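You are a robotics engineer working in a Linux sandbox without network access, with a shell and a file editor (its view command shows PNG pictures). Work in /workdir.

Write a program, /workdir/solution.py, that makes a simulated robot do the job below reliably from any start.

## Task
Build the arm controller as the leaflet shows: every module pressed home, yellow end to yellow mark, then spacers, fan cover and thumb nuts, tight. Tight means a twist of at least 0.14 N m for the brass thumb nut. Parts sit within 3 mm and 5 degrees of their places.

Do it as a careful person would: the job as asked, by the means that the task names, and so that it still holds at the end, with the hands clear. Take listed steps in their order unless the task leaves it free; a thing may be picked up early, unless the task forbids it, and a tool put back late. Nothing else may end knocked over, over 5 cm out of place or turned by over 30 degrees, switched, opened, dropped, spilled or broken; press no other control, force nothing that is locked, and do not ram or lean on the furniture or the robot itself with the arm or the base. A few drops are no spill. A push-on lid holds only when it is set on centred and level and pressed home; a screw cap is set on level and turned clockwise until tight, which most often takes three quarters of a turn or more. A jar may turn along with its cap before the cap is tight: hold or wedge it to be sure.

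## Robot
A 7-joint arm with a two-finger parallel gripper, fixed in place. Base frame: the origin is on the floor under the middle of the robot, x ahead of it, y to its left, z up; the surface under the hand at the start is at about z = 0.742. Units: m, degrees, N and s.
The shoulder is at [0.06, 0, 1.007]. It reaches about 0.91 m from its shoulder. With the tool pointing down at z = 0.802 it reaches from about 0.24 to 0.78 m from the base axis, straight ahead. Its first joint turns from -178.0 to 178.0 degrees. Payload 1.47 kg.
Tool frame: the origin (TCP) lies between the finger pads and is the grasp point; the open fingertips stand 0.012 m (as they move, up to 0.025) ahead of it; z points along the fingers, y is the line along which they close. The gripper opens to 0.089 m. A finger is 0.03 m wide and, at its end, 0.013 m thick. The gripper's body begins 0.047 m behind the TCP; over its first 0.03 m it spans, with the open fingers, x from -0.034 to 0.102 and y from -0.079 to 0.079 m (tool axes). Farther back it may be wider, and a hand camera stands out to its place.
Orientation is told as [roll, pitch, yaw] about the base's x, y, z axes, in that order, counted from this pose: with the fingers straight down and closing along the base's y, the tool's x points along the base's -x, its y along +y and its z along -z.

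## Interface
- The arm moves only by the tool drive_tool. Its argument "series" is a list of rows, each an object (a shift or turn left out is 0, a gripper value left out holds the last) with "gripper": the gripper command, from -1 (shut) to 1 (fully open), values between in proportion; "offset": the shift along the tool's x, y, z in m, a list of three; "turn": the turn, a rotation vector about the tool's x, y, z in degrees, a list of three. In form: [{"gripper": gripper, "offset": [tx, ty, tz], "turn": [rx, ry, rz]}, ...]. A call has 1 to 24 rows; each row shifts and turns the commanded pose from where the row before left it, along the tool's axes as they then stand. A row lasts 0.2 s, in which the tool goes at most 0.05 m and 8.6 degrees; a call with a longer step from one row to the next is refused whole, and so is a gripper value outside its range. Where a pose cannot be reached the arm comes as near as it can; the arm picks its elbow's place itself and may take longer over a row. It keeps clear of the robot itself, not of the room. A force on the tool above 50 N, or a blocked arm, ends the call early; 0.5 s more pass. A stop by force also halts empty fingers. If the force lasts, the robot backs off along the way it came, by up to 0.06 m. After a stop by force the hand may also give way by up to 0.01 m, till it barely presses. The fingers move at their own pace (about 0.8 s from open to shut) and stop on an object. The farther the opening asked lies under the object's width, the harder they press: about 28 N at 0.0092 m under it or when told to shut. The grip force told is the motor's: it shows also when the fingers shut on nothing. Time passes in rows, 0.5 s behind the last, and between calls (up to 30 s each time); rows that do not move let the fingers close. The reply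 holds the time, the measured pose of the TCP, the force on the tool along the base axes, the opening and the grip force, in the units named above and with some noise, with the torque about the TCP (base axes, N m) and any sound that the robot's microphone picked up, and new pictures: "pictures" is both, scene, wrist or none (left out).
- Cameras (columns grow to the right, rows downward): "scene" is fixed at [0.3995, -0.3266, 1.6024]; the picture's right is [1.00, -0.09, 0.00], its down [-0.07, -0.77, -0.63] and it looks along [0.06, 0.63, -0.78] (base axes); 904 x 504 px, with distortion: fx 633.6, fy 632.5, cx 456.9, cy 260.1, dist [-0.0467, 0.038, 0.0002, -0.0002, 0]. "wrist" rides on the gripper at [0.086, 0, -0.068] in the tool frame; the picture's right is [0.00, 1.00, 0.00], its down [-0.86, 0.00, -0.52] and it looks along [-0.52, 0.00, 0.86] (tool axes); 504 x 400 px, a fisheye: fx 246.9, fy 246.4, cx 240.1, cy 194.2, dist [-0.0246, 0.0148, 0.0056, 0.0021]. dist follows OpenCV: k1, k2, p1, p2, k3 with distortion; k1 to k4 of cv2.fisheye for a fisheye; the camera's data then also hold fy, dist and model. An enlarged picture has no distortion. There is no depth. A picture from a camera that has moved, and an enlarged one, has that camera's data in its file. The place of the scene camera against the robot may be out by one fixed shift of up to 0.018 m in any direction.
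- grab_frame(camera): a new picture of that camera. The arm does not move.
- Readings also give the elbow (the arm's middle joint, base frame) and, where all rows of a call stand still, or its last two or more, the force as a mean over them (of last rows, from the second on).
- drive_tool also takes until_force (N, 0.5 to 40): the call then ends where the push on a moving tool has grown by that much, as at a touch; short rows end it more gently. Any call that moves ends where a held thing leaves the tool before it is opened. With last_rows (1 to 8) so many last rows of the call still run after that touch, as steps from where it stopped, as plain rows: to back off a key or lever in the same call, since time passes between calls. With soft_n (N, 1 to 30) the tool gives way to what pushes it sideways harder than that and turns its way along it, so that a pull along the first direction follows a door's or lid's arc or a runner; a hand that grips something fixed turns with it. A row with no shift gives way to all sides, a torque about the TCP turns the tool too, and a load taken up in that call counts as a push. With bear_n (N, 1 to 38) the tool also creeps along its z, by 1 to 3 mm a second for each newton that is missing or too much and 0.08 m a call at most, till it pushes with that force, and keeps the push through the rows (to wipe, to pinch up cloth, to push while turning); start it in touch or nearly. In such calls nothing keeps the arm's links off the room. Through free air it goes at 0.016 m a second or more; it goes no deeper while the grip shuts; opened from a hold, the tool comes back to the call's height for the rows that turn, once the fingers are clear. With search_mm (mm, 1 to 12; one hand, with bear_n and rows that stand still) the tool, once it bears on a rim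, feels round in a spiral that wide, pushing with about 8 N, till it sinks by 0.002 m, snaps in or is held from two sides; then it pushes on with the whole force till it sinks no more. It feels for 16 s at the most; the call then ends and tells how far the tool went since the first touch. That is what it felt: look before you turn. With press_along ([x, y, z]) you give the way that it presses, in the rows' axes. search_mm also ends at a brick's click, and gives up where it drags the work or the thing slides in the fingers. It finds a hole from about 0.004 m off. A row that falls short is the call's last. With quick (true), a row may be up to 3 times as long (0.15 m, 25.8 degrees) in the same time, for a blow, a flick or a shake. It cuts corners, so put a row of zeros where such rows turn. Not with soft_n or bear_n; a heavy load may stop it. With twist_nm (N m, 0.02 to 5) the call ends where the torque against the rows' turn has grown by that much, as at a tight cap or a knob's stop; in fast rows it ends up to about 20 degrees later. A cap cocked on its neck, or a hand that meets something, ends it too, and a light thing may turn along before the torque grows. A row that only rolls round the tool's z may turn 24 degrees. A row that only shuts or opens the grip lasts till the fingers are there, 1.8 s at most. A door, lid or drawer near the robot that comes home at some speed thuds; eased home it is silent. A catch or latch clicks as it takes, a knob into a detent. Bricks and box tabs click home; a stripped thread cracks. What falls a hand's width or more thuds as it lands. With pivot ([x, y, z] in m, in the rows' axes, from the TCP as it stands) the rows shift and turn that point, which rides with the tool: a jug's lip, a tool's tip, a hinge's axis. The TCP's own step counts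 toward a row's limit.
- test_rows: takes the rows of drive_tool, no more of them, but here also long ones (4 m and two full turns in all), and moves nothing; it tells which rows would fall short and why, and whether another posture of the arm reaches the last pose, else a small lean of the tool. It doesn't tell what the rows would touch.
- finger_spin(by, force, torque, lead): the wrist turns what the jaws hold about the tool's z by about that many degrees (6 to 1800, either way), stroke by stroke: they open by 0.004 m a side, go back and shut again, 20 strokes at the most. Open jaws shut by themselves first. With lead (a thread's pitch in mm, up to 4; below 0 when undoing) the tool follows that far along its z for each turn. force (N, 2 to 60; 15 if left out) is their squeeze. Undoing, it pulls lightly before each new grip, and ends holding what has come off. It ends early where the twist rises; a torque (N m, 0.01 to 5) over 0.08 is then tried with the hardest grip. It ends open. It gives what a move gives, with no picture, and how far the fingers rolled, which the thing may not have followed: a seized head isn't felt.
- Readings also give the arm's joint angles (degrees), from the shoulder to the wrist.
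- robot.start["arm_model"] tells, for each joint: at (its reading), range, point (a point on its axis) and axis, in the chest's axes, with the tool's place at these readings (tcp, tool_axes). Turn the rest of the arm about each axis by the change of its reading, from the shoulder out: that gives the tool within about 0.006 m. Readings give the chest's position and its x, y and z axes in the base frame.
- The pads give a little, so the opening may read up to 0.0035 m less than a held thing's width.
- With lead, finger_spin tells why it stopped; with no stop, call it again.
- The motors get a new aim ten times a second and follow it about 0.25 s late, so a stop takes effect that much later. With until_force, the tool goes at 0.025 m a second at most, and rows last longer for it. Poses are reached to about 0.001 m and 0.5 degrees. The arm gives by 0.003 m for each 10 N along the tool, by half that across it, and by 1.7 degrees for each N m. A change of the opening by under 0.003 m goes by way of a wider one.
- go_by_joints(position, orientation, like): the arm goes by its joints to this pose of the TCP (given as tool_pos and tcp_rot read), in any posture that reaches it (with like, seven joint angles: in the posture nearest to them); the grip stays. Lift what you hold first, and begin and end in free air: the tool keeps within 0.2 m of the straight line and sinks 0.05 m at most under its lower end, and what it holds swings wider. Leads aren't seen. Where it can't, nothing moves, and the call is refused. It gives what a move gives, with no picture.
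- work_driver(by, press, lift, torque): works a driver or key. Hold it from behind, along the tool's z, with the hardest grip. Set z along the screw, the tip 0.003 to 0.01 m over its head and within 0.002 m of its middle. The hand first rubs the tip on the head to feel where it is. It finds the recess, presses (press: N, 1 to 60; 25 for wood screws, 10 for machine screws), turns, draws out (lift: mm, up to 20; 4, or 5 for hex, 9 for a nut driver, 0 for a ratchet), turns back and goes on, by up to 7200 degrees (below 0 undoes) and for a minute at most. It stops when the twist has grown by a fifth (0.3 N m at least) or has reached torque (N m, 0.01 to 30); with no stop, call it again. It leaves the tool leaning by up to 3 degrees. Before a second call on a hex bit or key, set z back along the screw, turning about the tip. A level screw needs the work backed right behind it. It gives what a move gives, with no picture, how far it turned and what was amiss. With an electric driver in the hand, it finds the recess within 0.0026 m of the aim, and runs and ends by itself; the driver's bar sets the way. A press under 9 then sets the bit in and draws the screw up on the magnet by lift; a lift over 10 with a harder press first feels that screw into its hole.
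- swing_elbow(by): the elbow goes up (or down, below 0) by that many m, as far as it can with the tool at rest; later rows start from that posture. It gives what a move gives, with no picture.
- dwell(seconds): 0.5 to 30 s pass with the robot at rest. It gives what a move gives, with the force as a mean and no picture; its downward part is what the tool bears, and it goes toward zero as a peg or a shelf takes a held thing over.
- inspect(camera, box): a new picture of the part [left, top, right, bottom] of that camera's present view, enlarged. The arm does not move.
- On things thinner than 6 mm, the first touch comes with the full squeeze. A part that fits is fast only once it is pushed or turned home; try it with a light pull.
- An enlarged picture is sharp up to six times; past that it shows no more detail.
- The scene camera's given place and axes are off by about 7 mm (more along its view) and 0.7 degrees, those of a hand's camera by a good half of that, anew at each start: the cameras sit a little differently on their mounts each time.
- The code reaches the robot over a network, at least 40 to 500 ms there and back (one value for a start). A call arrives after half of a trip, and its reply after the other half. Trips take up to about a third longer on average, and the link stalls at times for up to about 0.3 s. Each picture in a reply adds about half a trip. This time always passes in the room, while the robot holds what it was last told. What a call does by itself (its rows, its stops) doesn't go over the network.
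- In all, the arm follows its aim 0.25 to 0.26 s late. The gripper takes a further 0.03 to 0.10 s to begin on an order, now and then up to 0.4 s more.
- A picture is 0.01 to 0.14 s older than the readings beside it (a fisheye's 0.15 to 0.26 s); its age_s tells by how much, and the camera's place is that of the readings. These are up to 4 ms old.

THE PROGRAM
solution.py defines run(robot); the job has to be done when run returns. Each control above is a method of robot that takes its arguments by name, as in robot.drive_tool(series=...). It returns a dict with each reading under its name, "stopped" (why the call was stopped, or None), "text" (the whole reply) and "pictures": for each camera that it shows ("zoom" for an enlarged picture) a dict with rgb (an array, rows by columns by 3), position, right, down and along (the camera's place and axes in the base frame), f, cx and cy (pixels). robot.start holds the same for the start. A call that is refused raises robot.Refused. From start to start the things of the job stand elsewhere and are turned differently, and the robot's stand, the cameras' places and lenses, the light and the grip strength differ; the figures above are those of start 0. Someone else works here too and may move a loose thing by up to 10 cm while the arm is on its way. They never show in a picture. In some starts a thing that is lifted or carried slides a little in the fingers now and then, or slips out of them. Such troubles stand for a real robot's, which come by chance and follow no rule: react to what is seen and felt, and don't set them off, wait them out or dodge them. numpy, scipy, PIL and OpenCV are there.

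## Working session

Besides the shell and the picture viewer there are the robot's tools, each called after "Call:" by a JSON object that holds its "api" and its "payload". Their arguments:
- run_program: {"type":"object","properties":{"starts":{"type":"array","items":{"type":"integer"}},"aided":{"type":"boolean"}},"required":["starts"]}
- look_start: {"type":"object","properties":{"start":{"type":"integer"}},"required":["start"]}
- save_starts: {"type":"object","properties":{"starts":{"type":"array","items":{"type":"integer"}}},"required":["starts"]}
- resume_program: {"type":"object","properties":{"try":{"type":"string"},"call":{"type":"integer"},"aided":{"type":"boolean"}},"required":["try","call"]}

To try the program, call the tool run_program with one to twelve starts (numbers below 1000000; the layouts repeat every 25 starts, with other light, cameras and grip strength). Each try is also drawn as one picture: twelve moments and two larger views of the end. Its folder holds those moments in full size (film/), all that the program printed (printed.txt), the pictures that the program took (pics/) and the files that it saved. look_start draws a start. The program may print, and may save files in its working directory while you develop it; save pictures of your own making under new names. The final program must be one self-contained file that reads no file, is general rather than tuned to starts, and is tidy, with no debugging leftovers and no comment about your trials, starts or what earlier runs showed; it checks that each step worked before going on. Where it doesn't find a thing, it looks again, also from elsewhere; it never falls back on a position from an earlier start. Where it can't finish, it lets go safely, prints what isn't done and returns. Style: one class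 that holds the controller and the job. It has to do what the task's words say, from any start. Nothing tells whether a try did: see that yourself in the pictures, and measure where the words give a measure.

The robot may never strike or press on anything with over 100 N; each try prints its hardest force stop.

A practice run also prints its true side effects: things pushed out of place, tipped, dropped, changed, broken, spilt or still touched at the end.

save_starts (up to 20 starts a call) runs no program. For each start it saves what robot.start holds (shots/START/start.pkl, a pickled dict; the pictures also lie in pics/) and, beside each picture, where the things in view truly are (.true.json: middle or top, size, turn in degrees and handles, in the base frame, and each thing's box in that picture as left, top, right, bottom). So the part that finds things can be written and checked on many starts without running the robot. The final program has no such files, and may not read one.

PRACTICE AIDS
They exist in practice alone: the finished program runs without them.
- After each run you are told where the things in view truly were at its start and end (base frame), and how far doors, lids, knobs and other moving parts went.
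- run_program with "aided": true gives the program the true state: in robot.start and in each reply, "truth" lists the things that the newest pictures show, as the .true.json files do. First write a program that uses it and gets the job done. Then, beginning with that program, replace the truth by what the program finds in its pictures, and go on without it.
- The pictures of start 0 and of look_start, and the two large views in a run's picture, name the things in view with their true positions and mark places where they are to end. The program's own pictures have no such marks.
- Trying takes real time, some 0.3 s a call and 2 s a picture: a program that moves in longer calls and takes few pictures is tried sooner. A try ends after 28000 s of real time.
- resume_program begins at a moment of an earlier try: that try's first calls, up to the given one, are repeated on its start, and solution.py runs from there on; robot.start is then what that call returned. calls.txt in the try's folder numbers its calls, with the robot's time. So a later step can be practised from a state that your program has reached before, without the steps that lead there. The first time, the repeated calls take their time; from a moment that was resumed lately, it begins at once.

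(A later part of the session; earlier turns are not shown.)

```bash
cd /workdir; cat dev/src/e_find.py dev/src/f_bench.py
```

```text
    # ------------------------------------------------------------ finding parts by their colours

    @staticmethod
    def ground(view, pixels, height):
        """Where the lines of sight through these pixels of an undistorted view reach that height."""
        plane = (np.asarray(pixels) - view.centre) / view.focal
        rays = plane @ view.camera[:3, :2].T + view.camera[:3, 2]
        return view.camera[:3, 3] + rays * (height - view.camera[2, 3]) / np.minimum(rays[..., 2:], -1e-3)

    @staticmethod
    def hues(rgb):
        """Hue, saturation and the logarithm of the brightness of each pixel."""
        hue, saturation, value = cv2.split(cv2.cvtColor(rgb.astype(np.float32) / 255, cv2.COLOR_RGB2HSV))
        return hue, saturation, np.log(value + 0.02)

    def weigh(self, view, bodies):
        """A small copy of the view that tells how much better each colour explains a pixel than the ground does.

        Pixels that show one of the bodies tell nothing.
        """
        centre = self.ground(view, np.array(view.rgb.shape[1::-1]) / 2, self.table)
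        factor = min(1.0, 1.3 * norm(centre - view.camera[:3, 3]) / view.focal[0])
        sheet = Record(**{**vars(view), 'focal': view.focal * factor, 'centre': (view.centre + 0.5) * factor - 0.5})
        sheet.rgb = cv2.resize(view.rgb, None, fx=factor, fy=factor, interpolation=cv2.INTER_AREA)
        hue, saturation, light = self.hues(sheet.rgb)
        chroma = saturation * np.exp(1j * np.radians(hue))

        def likeness(hue, hue_spread, saturation, saturation_spread, level, level_spread):
            turned = chroma * np.exp(-1j * np.radians(hue))
            across = 0.022 + saturation * np.radians(hue_spread)
            distance = (((turned.real - saturation) / saturation_spread) ** 2 + (turned.imag / across) ** 2
                        + ((light - level) / level_spread) ** 2)
            return 1 / np.square(np.square(1 + distance / 5)) / (across * saturation_spread * level_spread)

        mat = ((abs(hue - MAT_HUE) < 7) & (saturation > 0.35)).astype(np.float32) + 1e-4
        share, *sums = cv2.split(cv2.blur(cv2.merge([mat, mat * hue, mat * saturation, mat * light]), (71, 71)))
        mat = [total / share for total in sums]
        colours = {name: likeness(*colour[:4], mat[2] + np.log(colour[4]), colour[5]) for name, colour in COLOURS.items()}
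        plain = 1 + 0.1 * colours.pop('wood')
        for name, share in GLOSS.items():
            colours[name] += share * likeness(COLOURS[name][0], 15, 0.07, 0.09, mat[2] + 0.25, 0.2)
        local = cv2.resize(cv2.medianBlur(sheet.rgb[::2, ::2].copy(), 57), hue.shape[::-1])
        for tint, depth, level in (mat, self.hues(local)):
            plain += 0.35 * likeness(tint, 1, depth, 0.04, level, 0.13) + 0.15 * likeness(tint, 3, depth, 0.07, level - 0.5, 0.45)
        rows, columns = np.mgrid[1:hue.shape[0]:3, 1:hue.shape[1]:3]
        points = self.ground(sheet, np.dstack([columns, rows]), self.table).reshape(-1, 3)
        covered = hidden(points, view.camera[:3, 3], list(bodies) + self.fingers(view)).reshape(rows.shape)
        sheet.open = cv2.resize(ndimage.binary_dilation(covered).astype(np.uint8), hue.shape[::-1]) == 0
        evidence = np.log((1 + np.array(list(colours.values()))) / plain) * sheet.open
        sheet.strange = evidence.max(0).clip(0, 4)
        layers = np.pad([*evidence, -0.5 * sheet.strange], [(0, 0), (SLACK, SLACK), (SLACK, SLACK)]).astype(np.float32)
        sheet.names = [*colours, 'ground']
        sheet.evidence = np.lib.stride_tricks.sliding_window_view(layers, (2 * SLACK + 1,) * 2, axis=(1, 2))
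        return sheet

    def paint(self, sheet, shape, pose, stride=1):
        """The colours and pixels of the shape and of the ground round it."""
        solids = sorted((solid for solid in shape.solids if solid.colour in COLOURS),
                        key=lambda solid: solid.high * np.sign(pose[2, 2] + 0.3))
        pixels = self.project(sheet, apply(pose, np.concatenate([solid.corners for solid in solids], 1)))
        corner = np.floor(pixels.min((0, 1))).astype(int) - 7
        pixels = ((pixels - corner) * 16).astype(np.int32)
        labels, first = np.full(pixels.max((0, 1))[::-1] // 16 + 8, -1, np.int8), 0
        for label, thickness in ((sheet.names.index('ground'), 12), (-1, 5)):
            cv2.polylines(labels, [cv2.convexHull(pixels.reshape(-1, 2))], True, label, thickness, cv2.LINE_8, 4)
        for solid in solids:
            own = pixels[:, first:first + solid.corners.shape[1]]
            first += own.shape[1]
            for name, points in (('side', own), (solid.colour, own[1] if pose[2, 2] > 0.9 else own)):
                cv2.fillConvexPoly(labels, cv2.convexHull(points.reshape(-1, 2)), sheet.names.index(name), cv2.LINE_8, 4)
        pixels = np.argwhere(labels.T[::stride, ::stride] >= 0) * stride
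        return labels.T[tuple(pixels.T)], pixels + corner

    def score(self, sheet, shape, pose, slack):
        """How well the shape's colours fit at the best shift by up to so many pixels, and that shift."""
        stride = 1 if slack < 8 else 2
        labels, pixels = self.paint(sheet, shape, pose, stride)
        columns, rows = pixels.clip(0, np.array(sheet.open.shape[::-1]) - 1).T
        shifts = slice(SLACK - slack, SLACK + slack + 1, stride)
        _, best, _, place = cv2.minMaxLoc(sheet.evidence[..., shifts, shifts][labels, rows, columns].sum(0))
        return best * stride ** 2, np.array(place) * stride - slack

    def match(self, sheet, shape, pose, yaws, slack):
        """The best fit of the shape's colours among these turns of the pose and shifts by so many pixels."""
        poses = [shift(*pose[:3, 3]) @ turn(Z, yaw) @ shift(*-pose[:3, 3]) @ pose for yaw in yaws]
        (score, step), pose = max(((self.score(sheet, shape, pose, slack), pose) for pose in poses), key=lambda x: x[0][0])
        centre = apply(pose, shape.middle)
        way = self.ground(sheet, self.project(sheet, centre) + step, centre[2]) - centre
        return Record(kind=shape, score=score, pose=shift(*way) @ pose)

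    def verify(self, view, sheet, shape, pose):
        """A sighting of the shape near the pose, with a merit from 0 to 1 for its edges and colours."""
        lean = 0.01 if pose[2, 2] > 0.999 else 5
        pose, _, quality = self.fit([view], shape, pose, (2, 2, lean / 5, lean, lean, 6), (2, 1.2, 0.7, 0.5))
        labels, pixels = self.paint(sheet, shape, pose)
        labels, pixels = (column[labels != sheet.names.index('ground')] for column in (labels, pixels))
        inside = ((pixels >= 0) & (pixels < sheet.open.shape[::-1])).all(1)
        columns, rows = pixels[inside].T
        shown, score = sheet.open[rows, columns].sum(), max(0, self.score(sheet, shape, pose, 1)[0])
        yellow = sheet.names.index('yellow')
        mark = (sheet.evidence[yellow, rows, columns, SLACK, SLACK] > 1) & (labels[inside] == yellow)
        merit = quality * min(1, score / shown) if inside.mean() > 0.95 and shown > 0.7 * len(pixels) else 0
        return Record(kind=shape, pose=pose, pixels=pixels, score=score * quality ** 2, merit=merit, view=view,
                      marked='yellow' not in shape.colours or pose[2, 2] < 0.9 or mark.sum() > 14)

    def identify(self, view, sheet, pixel, ways, height):
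        """Sightings that may explain what stands out at the pixel; a way is a shape and how it rests."""
        def period(shape, pose):
            return 360 if pose[2, 2] < 0.9 else 360 // shape.turns if shape.turns else 1

        def refined(guess, side):
            yaws = range(side - 8, side + 9, 4) if period(guess.kind, guess.pose) > 1 else [0]
            return self.verify(view, sheet, guess.kind, self.match(sheet, guess.kind, guess.pose, yaws, 5).pose)

        patches = dict(zip(sheet.names, sheet.evidence[:, pixel[1], pixel[0], SLACK - 18:SLACK + 18, SLACK - 18:SLACK + 18]))
        bounds = [np.max([patches[name] for name in shape.colours], 0).clip(0).sum() for shape, _ in ways]
        guesses = []
        for (shape, rest), bound in zip(ways, bounds):
            if bound >= 0.7 * max(bounds):
                spot = self.ground(sheet, pixel, height + 0.75 * apply(rest, shape.corners)[:, 2].max())
                guesses.append(self.match(sheet, shape, shift(*spot[:2], height) @ rest,
                                          range(0, period(shape, rest), 18), int(12 + shape.width / 2)))
        guesses.sort(key=attrgetter('score'), reverse=True)
        found = [refined(guess, 0) for guess in guesses[:5] if guess.score >= guesses[0].score - 0.5 * abs(guesses[0].score)]
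        best = max(found, key=attrgetter('score'))
        return found + [refined(best, side) for side in range(90, period(best.kind, best.pose), 90) if best.merit > 0.35]

    def sightings(self, view, shapes, bodies, fallen=(), height=None):
        """The parts of these shapes that the view shows; those of the fallen shapes need not stand upright."""
        height = self.table if height is None else height
        sheet = self.weigh(view, bodies)
        xx, xy, yy = (ndimage.gaussian_filter(sheet.strange, 11, order) for order in ((0, 2), (1, 1), (2, 0)))
        roundness = 11 ** 2 * (-(xx + yy) / 2 - np.hypot((xx - yy) / 2, xy)) * sheet.open
        falls, found = [(shape, rest) for shape in fallen for rest in shape.rests[1:]], []
        for _ in range(20):
            _, peak, _, pixel = cv2.minMaxLoc(roundness)
            if peak < 0.2:
                break
            cv2.circle(roundness, pixel, 16, 0, -1)
            guesses = self.identify(view, sheet, pixel, [(shape, shape.rests[0]) for shape in shapes], height)
            if falls and max(guess.merit for guess in guesses) < 0.75:
                guesses += self.identify(view, sheet, pixel, falls, height)
            best, *others = sorted(guesses, key=attrgetter('score'), reverse=True)
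            lead = 1 - max([other.score for other in others], default=0) / (best.score + 1)
            best.trust, best.examined = best.merit + lead / 2, False
            if best.merit > 0.3 and all(norm(middle(best) - middle(other)) > 14 for other in found):
                cv2.fillConvexPoly(roundness, cv2.convexHull(best.pixels), 0)
                found.append(best)
        return found

    # ------------------------------------------------------------ the board, the bench and the loose parts

    def flatten(self, view, frame, reach):
        """The view laid flat on the frame's plane in 2 mm cells: their places, hues and saturations."""
        steps = np.arange(-reach, reach, 2.0)
        places = np.dstack(np.meshgrid(steps, steps, 0))
        points = apply(frame, places)
        pixels = self.project(view, points).astype(np.float32)
        sight = points - view.camera[:3, 3]
        pixels[sight @ view.camera[:3, 2] < 0.45 * norm(sight, axis=2)] = -9
        hue, saturation, light = self.hues(cv2.remap(view.rgb, pixels, None, cv2.INTER_LINEAR))
        return places[..., :2].astype(np.float32), hue, saturation * (light > -2.3)

    def spot_board(self, view, depth):
        """The rough pose of the board from its green of at least that saturation, or None."""
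        places, hue, saturation = self.flatten(view, shift(z=self.table + BOARD_HEIGHT), 900)
        green = largest((hue > 105) & (hue < 180) & (saturation > depth))
        if not green.any():
            return None
        centre, sides, yaw = cv2.minAreaRect(places[green])
        if abs(max(sides) - 195) > 45 or abs(min(sides) - 135) > 40:
            return None
        pose = shift(*centre, self.table + BOARD_HEIGHT) @ turn(Z, yaw + 90 * (sides[0] < sides[1]))
        return pose if pose[:2, 1] @ centre > 0 else pose @ turn(Z, 180)

    def glimpses(self):
        """Rough poses of the board, first from the scene camera, then from the hand high over the bench."""
        scene = self.view(self.call('grab_frame', camera='scene')['pictures']['scene'])
        yield self.spot_board(scene, 0.43)
        for yaw in heading(self.tool[:3, 3]) * np.linspace(1, -1, 5):
            self.travel(turn(Z, yaw) @ shift(420, 0, self.table + 350) @ hand(0, 25))
            yield self.spot_board(self.look(), 0.2)

    def find_board(self):
        """Finds the board and the bench round it, and calibrates the hand's camera on the board."""
        for rough in self.glimpses():
            if rough is None:
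                continue
            centre = rough[:3, 3]
            self.travel(self.facing(centre, 380, heading(centre - self.shoulder), 25, 25))
            overview, far = self.look(), self.look(centre, 330, settle=False)
            rough = self.spot_board(far, 0.1)
            if rough is None:
                continue
            self.board, _, quality = max((self.fit([far], MARKINGS, rough @ turn(Z, side), (20, 20, 5, 1, 1, 5),
                                                   (12, 8, 5, 3, 2, 1)) for side in (0, 180)), key=lambda fit: fit[2])
            self.board = shift(*self.board[:2, 3], self.table + BOARD_HEIGHT) @ turn(Z, heading(self.board[:, 0]))
            if quality > 0.5:
                self.find_bench(overview)
                if self.calibrate(far):
                    overview.camera = overview.tool @ self.mount
                    self.find_bench(overview)
                    return
        raise RuntimeError('the board was not found')

    def calibrate(self, far):
        """Fits the board's pose and the camera's mount to views from several sides."""
        views, along = [far], heading(self.board[:, 0])
        for u, v, yaw, tilt, distance in ((45, -20, 0, 0, 170), (0, 15, 90, 40, 170), (0, 0, 90, 0, 260), (-45, 20, 180, 0, 170)):
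            point = apply(self.board, (u, v, 0))
            views.append(self.go_and_look(point, distance, 0.8 * distance, [along + yaw, along + yaw + 20, along + yaw - 20],
                                          (tilt, tilt + 15), 28 if distance < 200 else 15))
        views = [view for view in views if view is not None]
        for shape, reaches in ((MARKINGS, (12, 8, 5, 3, 2, 1, 0.6)), (BOARD, (0.8, 0.6, 0.4, 0.4))):
            board, correction, quality = self.fit(views, shape, self.board, (10, 10, 10, 0.01, 0.01, 3, 4, 4, 6, 0.7, 0.7, 0.7), reaches)
            self.board = board
            for view in views:
                view.camera = view.camera @ correction
        if quality < 0.65 or len(views) < 4:
            return False
        self.mount, self.table = inv(far.tool) @ far.camera, self.board[2, 3] - BOARD_HEIGHT
        return True

    def find_bench(self, view):
        """Measures the mat and the leaflet that leans behind the board; plans the places to survey from."""
        bench = self.board @ shift(z=-BOARD_HEIGHT)
        places, hue, saturation = self.flatten(view, bench, 500)
        u, v = np.moveaxis(places, 2, 0)
        blue = (abs(hue - MAT_HUE) < 9) & (saturation > 0.2)
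        mat = largest(blue & (saturation > 0.75 * np.median(saturation[blue & (norm(places, axis=2) < 200)])))
        (left, right), front = np.percentile(u[mat & (v < 100)], (0.2, 99.8)), np.percentile(v[mat], 0.2)
        foot = np.median(np.where(mat & (v < 260), v, 0).max(0)[abs(u[0]) < 100]) + 4
        beside = u[mat & (abs(v - foot - 20) < 2)]
        centre = (beside[beside < 0].max(initial=left) + beside[beside > 0].min(initial=right)) / 2
        stand = bench @ shift(centre, foot, 1)
        sheet, _, quality = self.fit([view], LEAFLET, stand @ turn(X, 60), (15, 15, 0.01, 1, 0.01, 3), (20, 12, 8, 5, 3, 2), stand)
        centre, foot, _ = apply(inv(bench), sheet[:3, 3])
        spare = 2 if quality > 0.5 else 15
        self.mat = np.array([[left, front], [right, foot + 188]])
        self.furniture = [region(sheet, (-210 - spare, -spare, -300), (210 + spare, 300, spare)),
                          region(bench, (-1500, foot + 188, -50), (1500, 900, 1500)),
                          region(bench, (-1500, 70, -50), (left - 22, foot + 8, 12)),
                          region(bench, (-1500, 70, -50), (left - 42, foot - 15, 55)),
                          region(bench @ shift(0, foot + 5) @ turn(X, 60), (-1500, 0, -300), (left - 52, 300, 0))]
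        columns = np.linspace(left + 70, right - 70, 4)
        corners = [(left + centre - 250) / 2, foot + 95], [(right + centre + 250) / 2, foot + 95]
        rows = [(column, row) for k, column in enumerate(columns) for row in (foot - 85, front + 90)[::(-1) ** k]]
        self.tiles = [apply(bench, (*tile, 0)) for tile in (corners[0], *rows, corners[1])]

    def backdrop(self):
        """Bodies that take up what is not bench: furniture, the board, and all well beyond the mat."""
        (left, front), (right, _) = self.mat
        beyond = [((-1500, -1500), (left - 50, 1500)), ((right + 25, -1500), (1500, 1500)), ((-1500, -1500), (1500, front - 22))]
        return (self.furniture + [region(self.board, (*low, -20), (*high, -10)) for low, high in beyond]
                + [region(self.board, *box) for box in BOARD.boxes]
                + [region(thing.pose, *thing.kind.boxes[-1]) for thing in self.fitted])

    def scan(self, view, sought=None):
        """Brings the list of loose parts up to date with what the view shows."""
        shapes = [shape for shape in KINDS if any(shape is needed for needed in self.needed)]
        backdrop = self.backdrop()
        found = self.sightings(view, shapes, backdrop, [sought] if sought else [])
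        for part in self.parts[:]:
            twins = [seen for seen in found if norm(middle(seen) - middle(part)) < 16]
            corners = apply(part.pose, np.array(list(product(*np.transpose(part.kind.boxes[-1])))))
            pixels = self.project(view, corners) / view.rgb.shape[1::-1]
            shown = ((pixels > 0.04) & (pixels < 0.96)).all() and not hidden(
                corners, view.camera[:3, 3], self.furniture[:1] + self.fingers(view)).any()
            if twins and twins[0].trust < part.trust - 0.3 * shown:
                found = [seen for seen in found if seen is not twins[0]]
            elif twins or shown:
                self.forget(part)
        self.parts += found
        for cover in [part for part in self.parts if part.kind is COVER and part.trust > SURE]:
            self.parts = [part for part in self.parts if part.trust > 0.95 or part is cover
                          or (abs(apply(inv(cover.pose), middle(part))[:2]) > (100, 70)).any()]

    def forget(self, part):
        self.parts = [other for other in self.parts if other is not part]

    def look_over(self, point, distance, span, sought=None, side=0):
        """Scans the bench round the point from above."""
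        outward = heading(point - self.shoulder)
        view = self.go_and_look(point, distance, span, outward + side + np.array([0, 45, -45, 90, -90, 135, -135]))
        if view is not None:
            self.scan(view, sought)

    def examine(self, part, sought):
        """Looks closely at a sighting, from another side too if need be; gives it if it is surely what is sought."""
        point = middle(part)
        for side in (0, 60):
            self.forget(part)
            self.look_over(point, *((300, 280) if part.kind is COVER else (200, 150)), sought, side)
            part = next((seen for seen in self.parts if norm(middle(seen) - point) < 25), None)
            if part is None:
                return None
            part.examined = True
            if part.trust > SURE and part.marked:
                return part if part.kind is sought else None
        return None

    def locate(self, shape, point):
        """Finds a loose part of this shape; failing that where it was last seen, it searches outward from the point."""
        tiles = []
        for search in range(2 * len(self.tiles) + 2):
            for _ in range(8):
                known = [part for part in self.parts if part.kind is shape and (part.trust > SURE or not part.examined)]
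                doubtful = [part for part in self.parts if 0.55 < part.trust < SURE and not part.examined and search > 0]
                if not known + doubtful:
                    break
                part = min(known + doubtful, key=lambda part: norm(middle(part) - point) + 1000 * (part.trust < SURE))
                seen = self.examine(part, shape)
                if seen is not None:
                    return seen
                if part.kind is shape and part.trust > SURE:
                    point = middle(part)
                    self.look_over(point, 330, 300, shape)
            tiles = tiles or [point] + sorted(self.tiles, key=lambda tile: norm(tile - point))
            self.look_over(tiles.pop(0), 330, 280, shape, 40 if search <= len(self.tiles) else -40)
        raise LookupError(f'no {shape.name} was found')
```

```bash
cd /workdir; cat dev/src/g_grasp.py dev/src/h_job.py; cat dev/dev.py
```

```text
    # ------------------------------------------------------------ picking up and putting down

    def room(self, tool, gap, obstacles, back):
        """What a pose and the straight way back from it have to spare, from obstacles and from the end of the arm's reach."""
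        way = [shift(*(share * back)) @ tool for share in (0, 0.3, 1)]
        return min(4 * self.clearance(tool, gap, obstacles[-1:]) - 4, *(self.spare_reach(pose) / 2 for pose in way),
                   *(self.clearance(pose, gap, obstacles[:-1]) for pose in way))

    def reachable(self, tool, back):
        start, end = self.posture(shift(*back) @ tool), self.posture(tool)
        return start is not None and end is not None and abs(end - start).max() < 45

    def fitting_grips(self, shape):
        """The poses of a part in the hand in which it can be set on the board."""
        along, height = shape.hold
        return [inv(shift(along, 0, height + fingertip(shape.width)) @ hand(yaw))
                for yaw in range(0, 360, 15 if not shape.turns else 90 if shape is COVER else 180)]

    def seats(self, shape, seat, grip, obstacles):
        """The hand's poses that put the held part on its seat, each with its clearance and posture."""
        for yaw in range(0, 360, 360 // shape.turns if shape.turns else 20):
            pose = seat @ turn(Z, yaw)
            room = self.room(pose @ inv(grip), shape.width + 6, obstacles, Z * 50)
            joints = self.posture(pose @ inv(grip))
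            if room > 1 and self.reachable(pose @ inv(grip), Z * 50) and (shape is not NUT or joints[6] < -100):
                yield Record(pose=pose, room=room, joints=joints)

    def plan_fitting(self, part, seat):
        """The best grasp from which the part can go straight to its seat, or None."""
        shape, obstacles, plans = part.kind, self.obstacles(part), []
        for grip, play in product(self.fitting_grips(shape) if part.pose[2, 2] > 0.99 else [], (10, 6)):
            tool = part.pose @ inv(grip)
            room = self.room(tool, shape.width + play, obstacles, Z * 50)
            if room > 2 and self.reachable(tool, Z * 50):
                wrist = self.posture(tool)[6]
                ends = [end.joints[6] for end in self.seats(shape, seat, grip, obstacles)] if shape.turns else [wrist]
                plans += [Record(tool=inv(grip), grip=grip, width=shape.width, opening=shape.width + play, back=Z * 50,
                                 rest=np.eye(4), cost=abs(wrist - self.joints[6]) + abs(end - wrist) - 40 * min(room, 10) - 30 * play)
                          for end in ends]
        return min(plans, key=attrgetter('cost'), default=None)

    def try_grasp(self, part, closing, width, stance, obstacles):
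        """A grasp across the part in this stance of the hand, by which it is also turned more upright, and its cost."""
        tilt, skew, roll, raised, offset, slant = stance
        shape, pose, yaw, centre = part.kind, part.pose, closing + 90, middle(part)
        corners = apply(pose, shape.corners)
        height = np.ptp(corners[:, 2])
        up = hand(yaw)[:3, :3].T @ pose[:3, 2]
        change = np.clip(np.degrees(np.arctan2(up[0], -up[2])), -90, 90)
        rest = hand(yaw, change) @ inv(hand(yaw)) @ pose
        rest = shift(*-apply(rest, shape.middle)[:2], -apply(rest, shape.corners)[:, 2].min()) @ rest
        level = hand(yaw) @ shift(offset) @ turn(Y, tilt) @ shift(13 * np.clip(tilt / 30, -1, 1), 0, -fingertip(width))
        lowest = max(3, height / 2 - 8) + raised + abs(np.sin(np.radians(roll))) * (width / 2 + 10)
        level[2, 3] += lowest - height / 2 - apply(level, [(x, 0, fingertip(width)) for x in (-16, 16)])[:, 2].min()
        tool = shift(*centre) @ turn(Z, skew) @ turn(hand(yaw)[:3, 0], roll) @ level
        grip, back = inv(shift(*centre) @ level) @ pose, -50 * (tool @ turn(Y, -slant * tilt))[:3, 2]
        opening = 2 * abs(apply(inv(tool), corners)[:, 1]).max() + 7
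        room = min(self.room(tool, opening, obstacles, back),
                   4 * self.clearance(shift(z=self.table) @ rest @ inv(grip), width, obstacles[-1:]) - 4,
                   (0.45 if 'yellow' in shape.colours and pose[2, 2] > 0.9 else 0.7) * height * 4 - lowest * 4 + 8)
        cost = abs(stance) @ [0.4, 0.6, 1.5, 1.5, 0.8, 1] + width / 2 - 6 * min(room, 8) - 30 * min(room, 2)
        return Record(tool=inv(pose) @ tool, grip=grip, width=width, opening=opening, back=back, rest=rest,
                      room=room, cost=cost, stance=stance)

    def plan_moving(self, part):
        """The best grasp, leaning or askew if need be, by which the part can be put down elsewhere, or None."""
        shape, pose, obstacles = part.kind, part.pose, self.obstacles(part)
        if shape.turns:
            sides = [(heading(way), abs(axis) @ shape.size) for axis in (X, Y, -X, -Y)
                     for way in [pose[:3, :3] @ axis] if abs(way[2]) < 0.4]
        else:
            sides = [(yaw, shape.width) for yaw in (range(0, 360, 30) if pose[2, 2] > 0.9 else heading(pose[:, 2]) + np.array([90, -90]))]
        limits = np.array([[-35, -30, -25, 0, -7, 0], [72, 30, 25, 6, 7, 1]])
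        starts = [(self.try_grasp(part, *side, np.array([tilt, 0, 0, 0, 0, 0.0]), obstacles), side)
                  for side in sides for tilt in (-30, -15, 0, 20, 40, 60)]
        plans = []
        for plan, side in sorted(starts, key=lambda start: start[0].cost)[:16]:
            for size in (1, 1, 0.5, 0.5, 0.5, 0.25, 0.25):
                for step in np.r_[np.eye(6), -np.eye(6)] * [12, 12, 10, 3, 5, 0.5] * size:
                    plan = min(plan, self.try_grasp(part, *side, (plan.stance + step).clip(*limits), obstacles), key=attrgetter('cost'))
            if plan.room >= 1.5 and self.reachable(pose @ plan.tool, plan.back):
                plans.append(plan)
            if len(plans) >= 3 and max(plan.room for plan in plans) > 5:
                break
        return min(plans, key=attrgetter('cost'), default=None)

    def pick(self, part, plan):
        """Checks from just above that the part is still there, takes it and lifts it."""
        shape = part.kind
        self.travel(shift(*plan.back) @ part.pose @ plan.tool)
        self.grip(plan.opening)
        view = self.look(middle(part), 260 if shape is COVER else 110)
        lean = 0.01 if part.pose[2, 2] > 0.999 else 5
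        pose, _, quality = self.fit([part.view, view], shape, part.pose, (1, 1, 1, lean, lean, 3), (1.5, 1, 0.6, 0.4))
        again = self.verify(view, self.weigh(view, []), shape, pose)
        if again.merit < 0.3 or norm(middle(again) - apply(pose, shape.middle)) > 2:
            raise RuntimeError(f'the {shape.name} is not where it was')
        tool = pose @ plan.tool
        self.move(shift(*(plan.back / 2)) @ tool)
        if self.follow([tool], until_force=5, pause=2):
            self.move(shift(*plan.back) @ self.aim)
            raise RuntimeError(f'the fingers met something on their way to the {shape.name}')
        self.grip(0)
        self.forget(part)
        miss = difference(self.tool, tool)
        self.held = Record(kind=shape, grip=shift(miss[0], 0, miss[2]) @ plan.grip, rest=plan.rest, back=plan.back,
                           width=plan.width, origin=pose)
        self.check_grip()
        self.move(shift(z=8) @ self.aim, shift(*(plan.back * [1, 1, 0] + Z * CARRY_HEIGHT)) @ self.aim, step=20)
        self.check_grip()

    def check_grip(self):
        if not -4.5 < self.gap - self.held.width < 2:
            raise RuntimeError(f'the {self.held.kind.name} does not sit in the fingers as it should')

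    def let_go(self, back):
        """Opens the fingers a little and draws them back."""
        self.grip(max(self.gap, self.held.width) + 7)
        self.held = None
        self.move(shift(*(back / 5)) @ self.aim, shift(*back) @ self.aim, step=15)

    def free_spots(self):
        """Places on the mat with room round them and in easy reach, the nearest first."""
        (left, front), (right, back) = self.mat
        spots = apply(self.board, [(u, v, -BOARD_HEIGHT) for u in np.arange(left + 50, right - 50, 12)
                                   for v in np.arange(front + 35, back, 12)])
        obstacles = self.obstacles()[:-1]
        room = (obstacles[..., :3] @ (spots + Z * 2).T + obstacles[..., 3:]).max(1).min(0)
        radius = norm(spots[:, :2], axis=1)
        cost = norm(spots - self.tool[:3, 3], axis=1) / 20 - np.minimum(room, 60) + np.maximum(abs(radius - 490) - 130, 0)
        return spots[np.argsort(cost)]

    def put_down(self):
        """Sets the held part on a free spot of the mat and gives that spot."""
        held, obstacles = self.held, self.obstacles()
        if held.kind is COVER:
            poses = [held.origin]
        else:
            poses = (shift(*spot) @ turn(Z, side + heading(spot) - heading((held.rest @ inv(held.grip))[:, 0])) @ held.rest
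                     for spot in self.free_spots()[:120:3] for side in (0, 45, -45, 90, -90, 135, -135))
        for pose in poses:
            tool = pose @ inv(held.grip)
            back = 50 * (Z - tool[:3, 2]) / norm(Z - tool[:3, 2])
            if held.kind is COVER or self.room(tool, held.width + 7, obstacles, back) > 3 and self.reachable(tool, Z * CARRY_HEIGHT):
                self.travel(shift(z=CARRY_HEIGHT) @ tool)
                self.move(shift(z=15) @ tool, step=20)
                self.follow([shift(z=-6) @ tool], until_force=2.5)
                self.let_go(back)
                self.parts.append(Record(kind=held.kind, pose=pose, trust=1.0, examined=False))
                return pose[:3, 3]
        raise RuntimeError(f'there is no room to put the {held.kind.name} down')

    # ------------------------------------------------------------ the job

    def fetch(self, shape, seat):
        """Picks up a part of this shape so that it can be set on the seat, moving it first if need be."""
        for _ in range(5):
            part = self.locate(shape, self.last_seen)
            self.last_seen = middle(part)
            plan = self.plan_fitting(part, seat)
            if plan is not None:
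                self.pick(part, plan)
                return
            plan = self.plan_moving(part)
            if plan is None:
                self.forget(part)
                raise RuntimeError(f'there is no way to grasp the {shape.name}')
            self.pick(part, plan)
            self.last_seen = self.put_down()
        raise RuntimeError(f'the {shape.name} could not be brought into a pose to fit it from')

    def height_over(self, seat):
        return (self.tool @ self.held.grip)[2, 3] - seat[2, 3]

    def measure_grip(self):
        """Looks how the part sits in the fingers."""
        held = self.held
        view = self.look(apply(self.tool @ held.grip, held.kind.middle), 240 if held.kind is COVER else 70)
        self.check_grip()
        pose, _, quality = self.fit([view], held.kind, self.tool @ held.grip, (1, 0.3, 0.3, 0.3, 2, 0.5), (1.5, 1, 0.6, 0.4),
                                    shift(*apply(self.tool @ held.grip, held.kind.middle)) @ shift(*-self.tool[:3, 3]) @ self.tool)
        return pose, quality

    def hover(self, seat, height):
        """Brings the held part over its seat, that far above it, and centres it there."""
        held = self.held
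        goal = shift(z=height) @ seat @ inv(held.grip)
        self.travel(shift(z=max(height + 15, self.table + CARRY_HEIGHT - seat[2, 3])) @ seat @ inv(held.grip))
        self.check_grip()
        self.move(goal, until_force=4)
        self.measure_grip()
        for _ in range(6):
            miss = (seat[:3, 3] - (self.tool @ held.grip)[:3, 3]) * [1, 1, 0]
            if norm(miss) < 0.3:
                break
            self.move(shift(*miss) @ self.aim, pause=1)

    def sink(self, seat, force):
        """Lowers the held part until it bears that force, feeling for the way in if it stops short."""
        self.follow([shift(z=-self.height_over(seat) - 3 - force / 2) @ self.aim], until_force=force)
        if self.height_over(seat) > 1.5:
            self.feel(force)
        if abs(self.height_over(seat)) > 1.5:
            raise RuntimeError(f'the {self.held.kind.name} does not go home')

    def feel(self, force):
        self.call('drive_tool', series=[{}] * 3, bear_n=max(10, force), search_mm=3)
        self.aim = self.tool

    def holds(self):
        """Whether the held part withstands a light pull."""
        start = self.aim
        stop = self.follow([shift(z=4) @ start], until_force=2.5)
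        self.move(start)
        return bool(stop) and self.gap > self.held.width - 4.5

    def screw_on(self, seat):
        """Starts the nut on its stud, checks that the thread has caught, and runs it down until it is tight."""
        self.follow([shift(z=-self.height_over(seat)) @ self.aim], until_force=2)
        self.call('drive_tool', series=[{'turn': [0, 0, 15]}] * 17, bear_n=3)
        self.aim = self.tool
        if not self.holds():
            raise RuntimeError('the nut did not catch its thread')
        for _ in range(6):
            reply = self.call('finger_spin', by=1440, force=20, torque=NUT_TWIST, lead=1)
            self.aim = self.tool
            if reply['stopped']:
                break
        if 'torque asked' not in (reply['stopped'] or '') or abs(self.height_over(seat)) > 2:
            raise RuntimeError('the nut did not come tight')

    def fit_part(self, shape, seat):
        """Fetches one part, sets it on its seat and lets go."""
        self.fetch(shape, seat)
        ends = list(self.seats(shape, seat, self.held.grip, self.obstacles()))
        if not ends:
            raise RuntimeError(f'the seat of the {shape.name} is out of reach')
        seat = min(ends, key=lambda end: abs(end.joints[6] - self.joints[6]) - 40 * min(end.room, 14)).pose
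        on_studs = any(shape is other for other in (SPACER, COVER, NUT))
        self.hover(seat, self.board[2, 3] + (STUD_TOP if on_studs else SOCKET_TOP) + 3 - seat[2, 3])
        self.clicked = False
        if shape is NUT:
            self.screw_on(seat)
        elif on_studs:
            self.sink(seat, 6)
        else:
            self.sink(seat, 20)
            if not self.clicked:
                self.feel(25)
            if not self.clicked and not self.holds():
                raise RuntimeError(f'the {shape.name} does not hold')
        self.let_go(Z * 50)
        view = self.look(apply(seat, shape.middle), 240 if shape is COVER else 80)
        self.fit([view], shape, seat, (0.3, 0.3, 3, 0.3, 0.3, 1))

    def recover(self):
        """Frees the hand after a step went wrong."""
        if self.held is not None:
            self.last_seen = np.r_[self.tool[:2, 3], self.table]
            self.follow([shift(z=max(0, self.table + CARRY_HEIGHT + 35 - self.tool[2, 3])) @ self.aim], until_force=15)
            if self.gap > 6:
                self.last_seen = self.put_down()
            self.held = None

    def work(self):
        self.find_board()
        for tile in self.tiles:
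            self.look_over(tile, 330, 260)
        for shape, place in PLACES:
            seat = self.board @ shift(*place)
            self.last_seen = self.board[:3, 3]
            for attempt in range(6):
                try:
                    self.fit_part(shape, seat)
                    break
                except RuntimeError as trouble:
                    print(f'Trying again: {trouble}.')
                    self.recover()
            else:
                raise LookupError(f'the {shape.name} could not be fitted')
            self.fitted.append(Record(kind=shape, pose=seat))
            self.needed.pop(0)
        self.travel(self.facing(self.board[:3, 3], 330, heading(self.board[:3, 3] - self.shoulder), 10, 12))
        self.look(self.board[:3, 3], 280)


def run(robot):
    Assembler(robot).work()
"""Development runner: the real program with a trace."""
import os; os.environ['OMP_NUM_THREADS']=os.environ['OPENBLAS_NUM_THREADS']='1'
import sys; sys.path.insert(0,'/workdir/dev')
import pickle, traceback, time
import main
from main import *
from trace import Trace
cv2.setNumThreads(1)
def f(x,n=1): return np.round(np.asarray(x,float),n).tolist()
class Dev(Assembler):
    def __init__(s,robot):
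        s.tr=Trace(robot); s.views=[]; s.depth=0; super().__init__(s.tr)
    def uv(s,p): return f(apply(inv(s.board),p),0)
    def say(s,p): return f'{p.kind.name[:9]}@{s.uv(middle(p))[:2]} y{heading((inv(s.board)@p.pose)[:,0]):.0f}'+(f' up{p.pose[2,2]:.2f}' if p.pose[2,2]<.999 else '')+(f' m{p.merit:.2f}' if hasattr(p,'merit') else '')+(f' t{p.trust:.2f}' if hasattr(p,'trust') else '')
    def look(s,*a,**k):
        v=super().look(*a,**k); v.call=len(s.tr.log)
        s.views.append(dict({k:x for k,x in vars(v).items() if k!='rgb'},caller=[sys._getframe(i).f_code.co_name for i in range(1,7)],held=None if s.held is None else (s.held.kind.name,s.held.grip),done=len(s.fitted),board=s.board,truth=s.tr.log[-1].get('truth')))
        return v
    def fit(s,views,shape,pose,*a,**k):
        r=super().fit(views,shape,pose,*a,**k); c=sys._getframe(1).f_code.co_name
        if c!='verify': s.tr.note('fit',c,shape.name,'q%.2f'%r[2],f(difference(pose,r[0]),2))
        return r
    def verify(s,view,sheet,shape,pose,*a,**k):
        r=super().verify(view,sheet,shape,pose,*a,**k); c=sys._getframe(1).f_code.co_name
        if c!='refined': s.tr.note('verify',c,s.say(r),f(difference(pose,r.pose),2))
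        return r
    def sightings(s,*a,**k):
        r=super().sightings(*a,**k); s.tr.note('seen',[s.say(p) for p in r if p.trust>.55]); return r
    def plan_moving(s,p):
        r=super().plan_moving(p); s.tr.note('moving',s.say(p),r and (f(r.stance,0),round(r.room),round(r.width))); return r
    def fit_part(s,shape,seat):
        s.tr.note('=====',len(s.fitted),shape.name); s.snap(); return super().fit_part(shape,seat)
    def sink(s,seat,force):
        s.tr.note('miss',f((s.tool@s.held.grip)[:3,3]-seat[:3,3],2))
        try: return super().sink(seat,force)
        finally: s.tr.note('sunk',f((s.tool@s.held.grip)[:3,3]-seat[:3,3],2),s.clicked)
    def screw_on(s,seat):
        s.tr.note('miss',f((s.tool@s.held.grip)[:3,3]-seat[:3,3],2))
        try: return super().screw_on(seat)
        finally: s.tr.note('screwed',f((s.tool@s.held.grip)[:3,3]-seat[:3,3],2))
    def recover(s,*a):
        s.tr.note('!!!!! recover',sys.exc_info()[1]); return super().recover(*a)
    def snap(s):
        name=lambda k:k.name
        s.tr.save(False); pickle.dump(dict(views=s.views,mount=s.mount,board=s.board,furniture=s.furniture,mat=s.mat,tiles=s.tiles),open('views.pkl','wb'))
        with open('states.pkl','ab') as o: pickle.dump((len(s.tr.log),dict(mount=s.mount,board=s.board,table=s.table,furniture=s.furniture,mat=s.mat,tiles=s.tiles,aim=s.aim,
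            parts=[(p.kind.name,p.pose,p.trust) for p in s.parts],fitted=[(p.kind.name,p.pose) for p in s.fitted])),o)
def run(robot,cls=Dev):
    a=cls(robot)
    try: a.work()
    except Exception as e: print('ENDED',len(a.fitted),repr(e)); a.tr.note(traceback.format_exc())
    finally: a.snap(); a.tr.save(); print('done',len(a.fitted),'t',a.tr.log[-1].get('t'),'cpu',round(time.process_time()))
```

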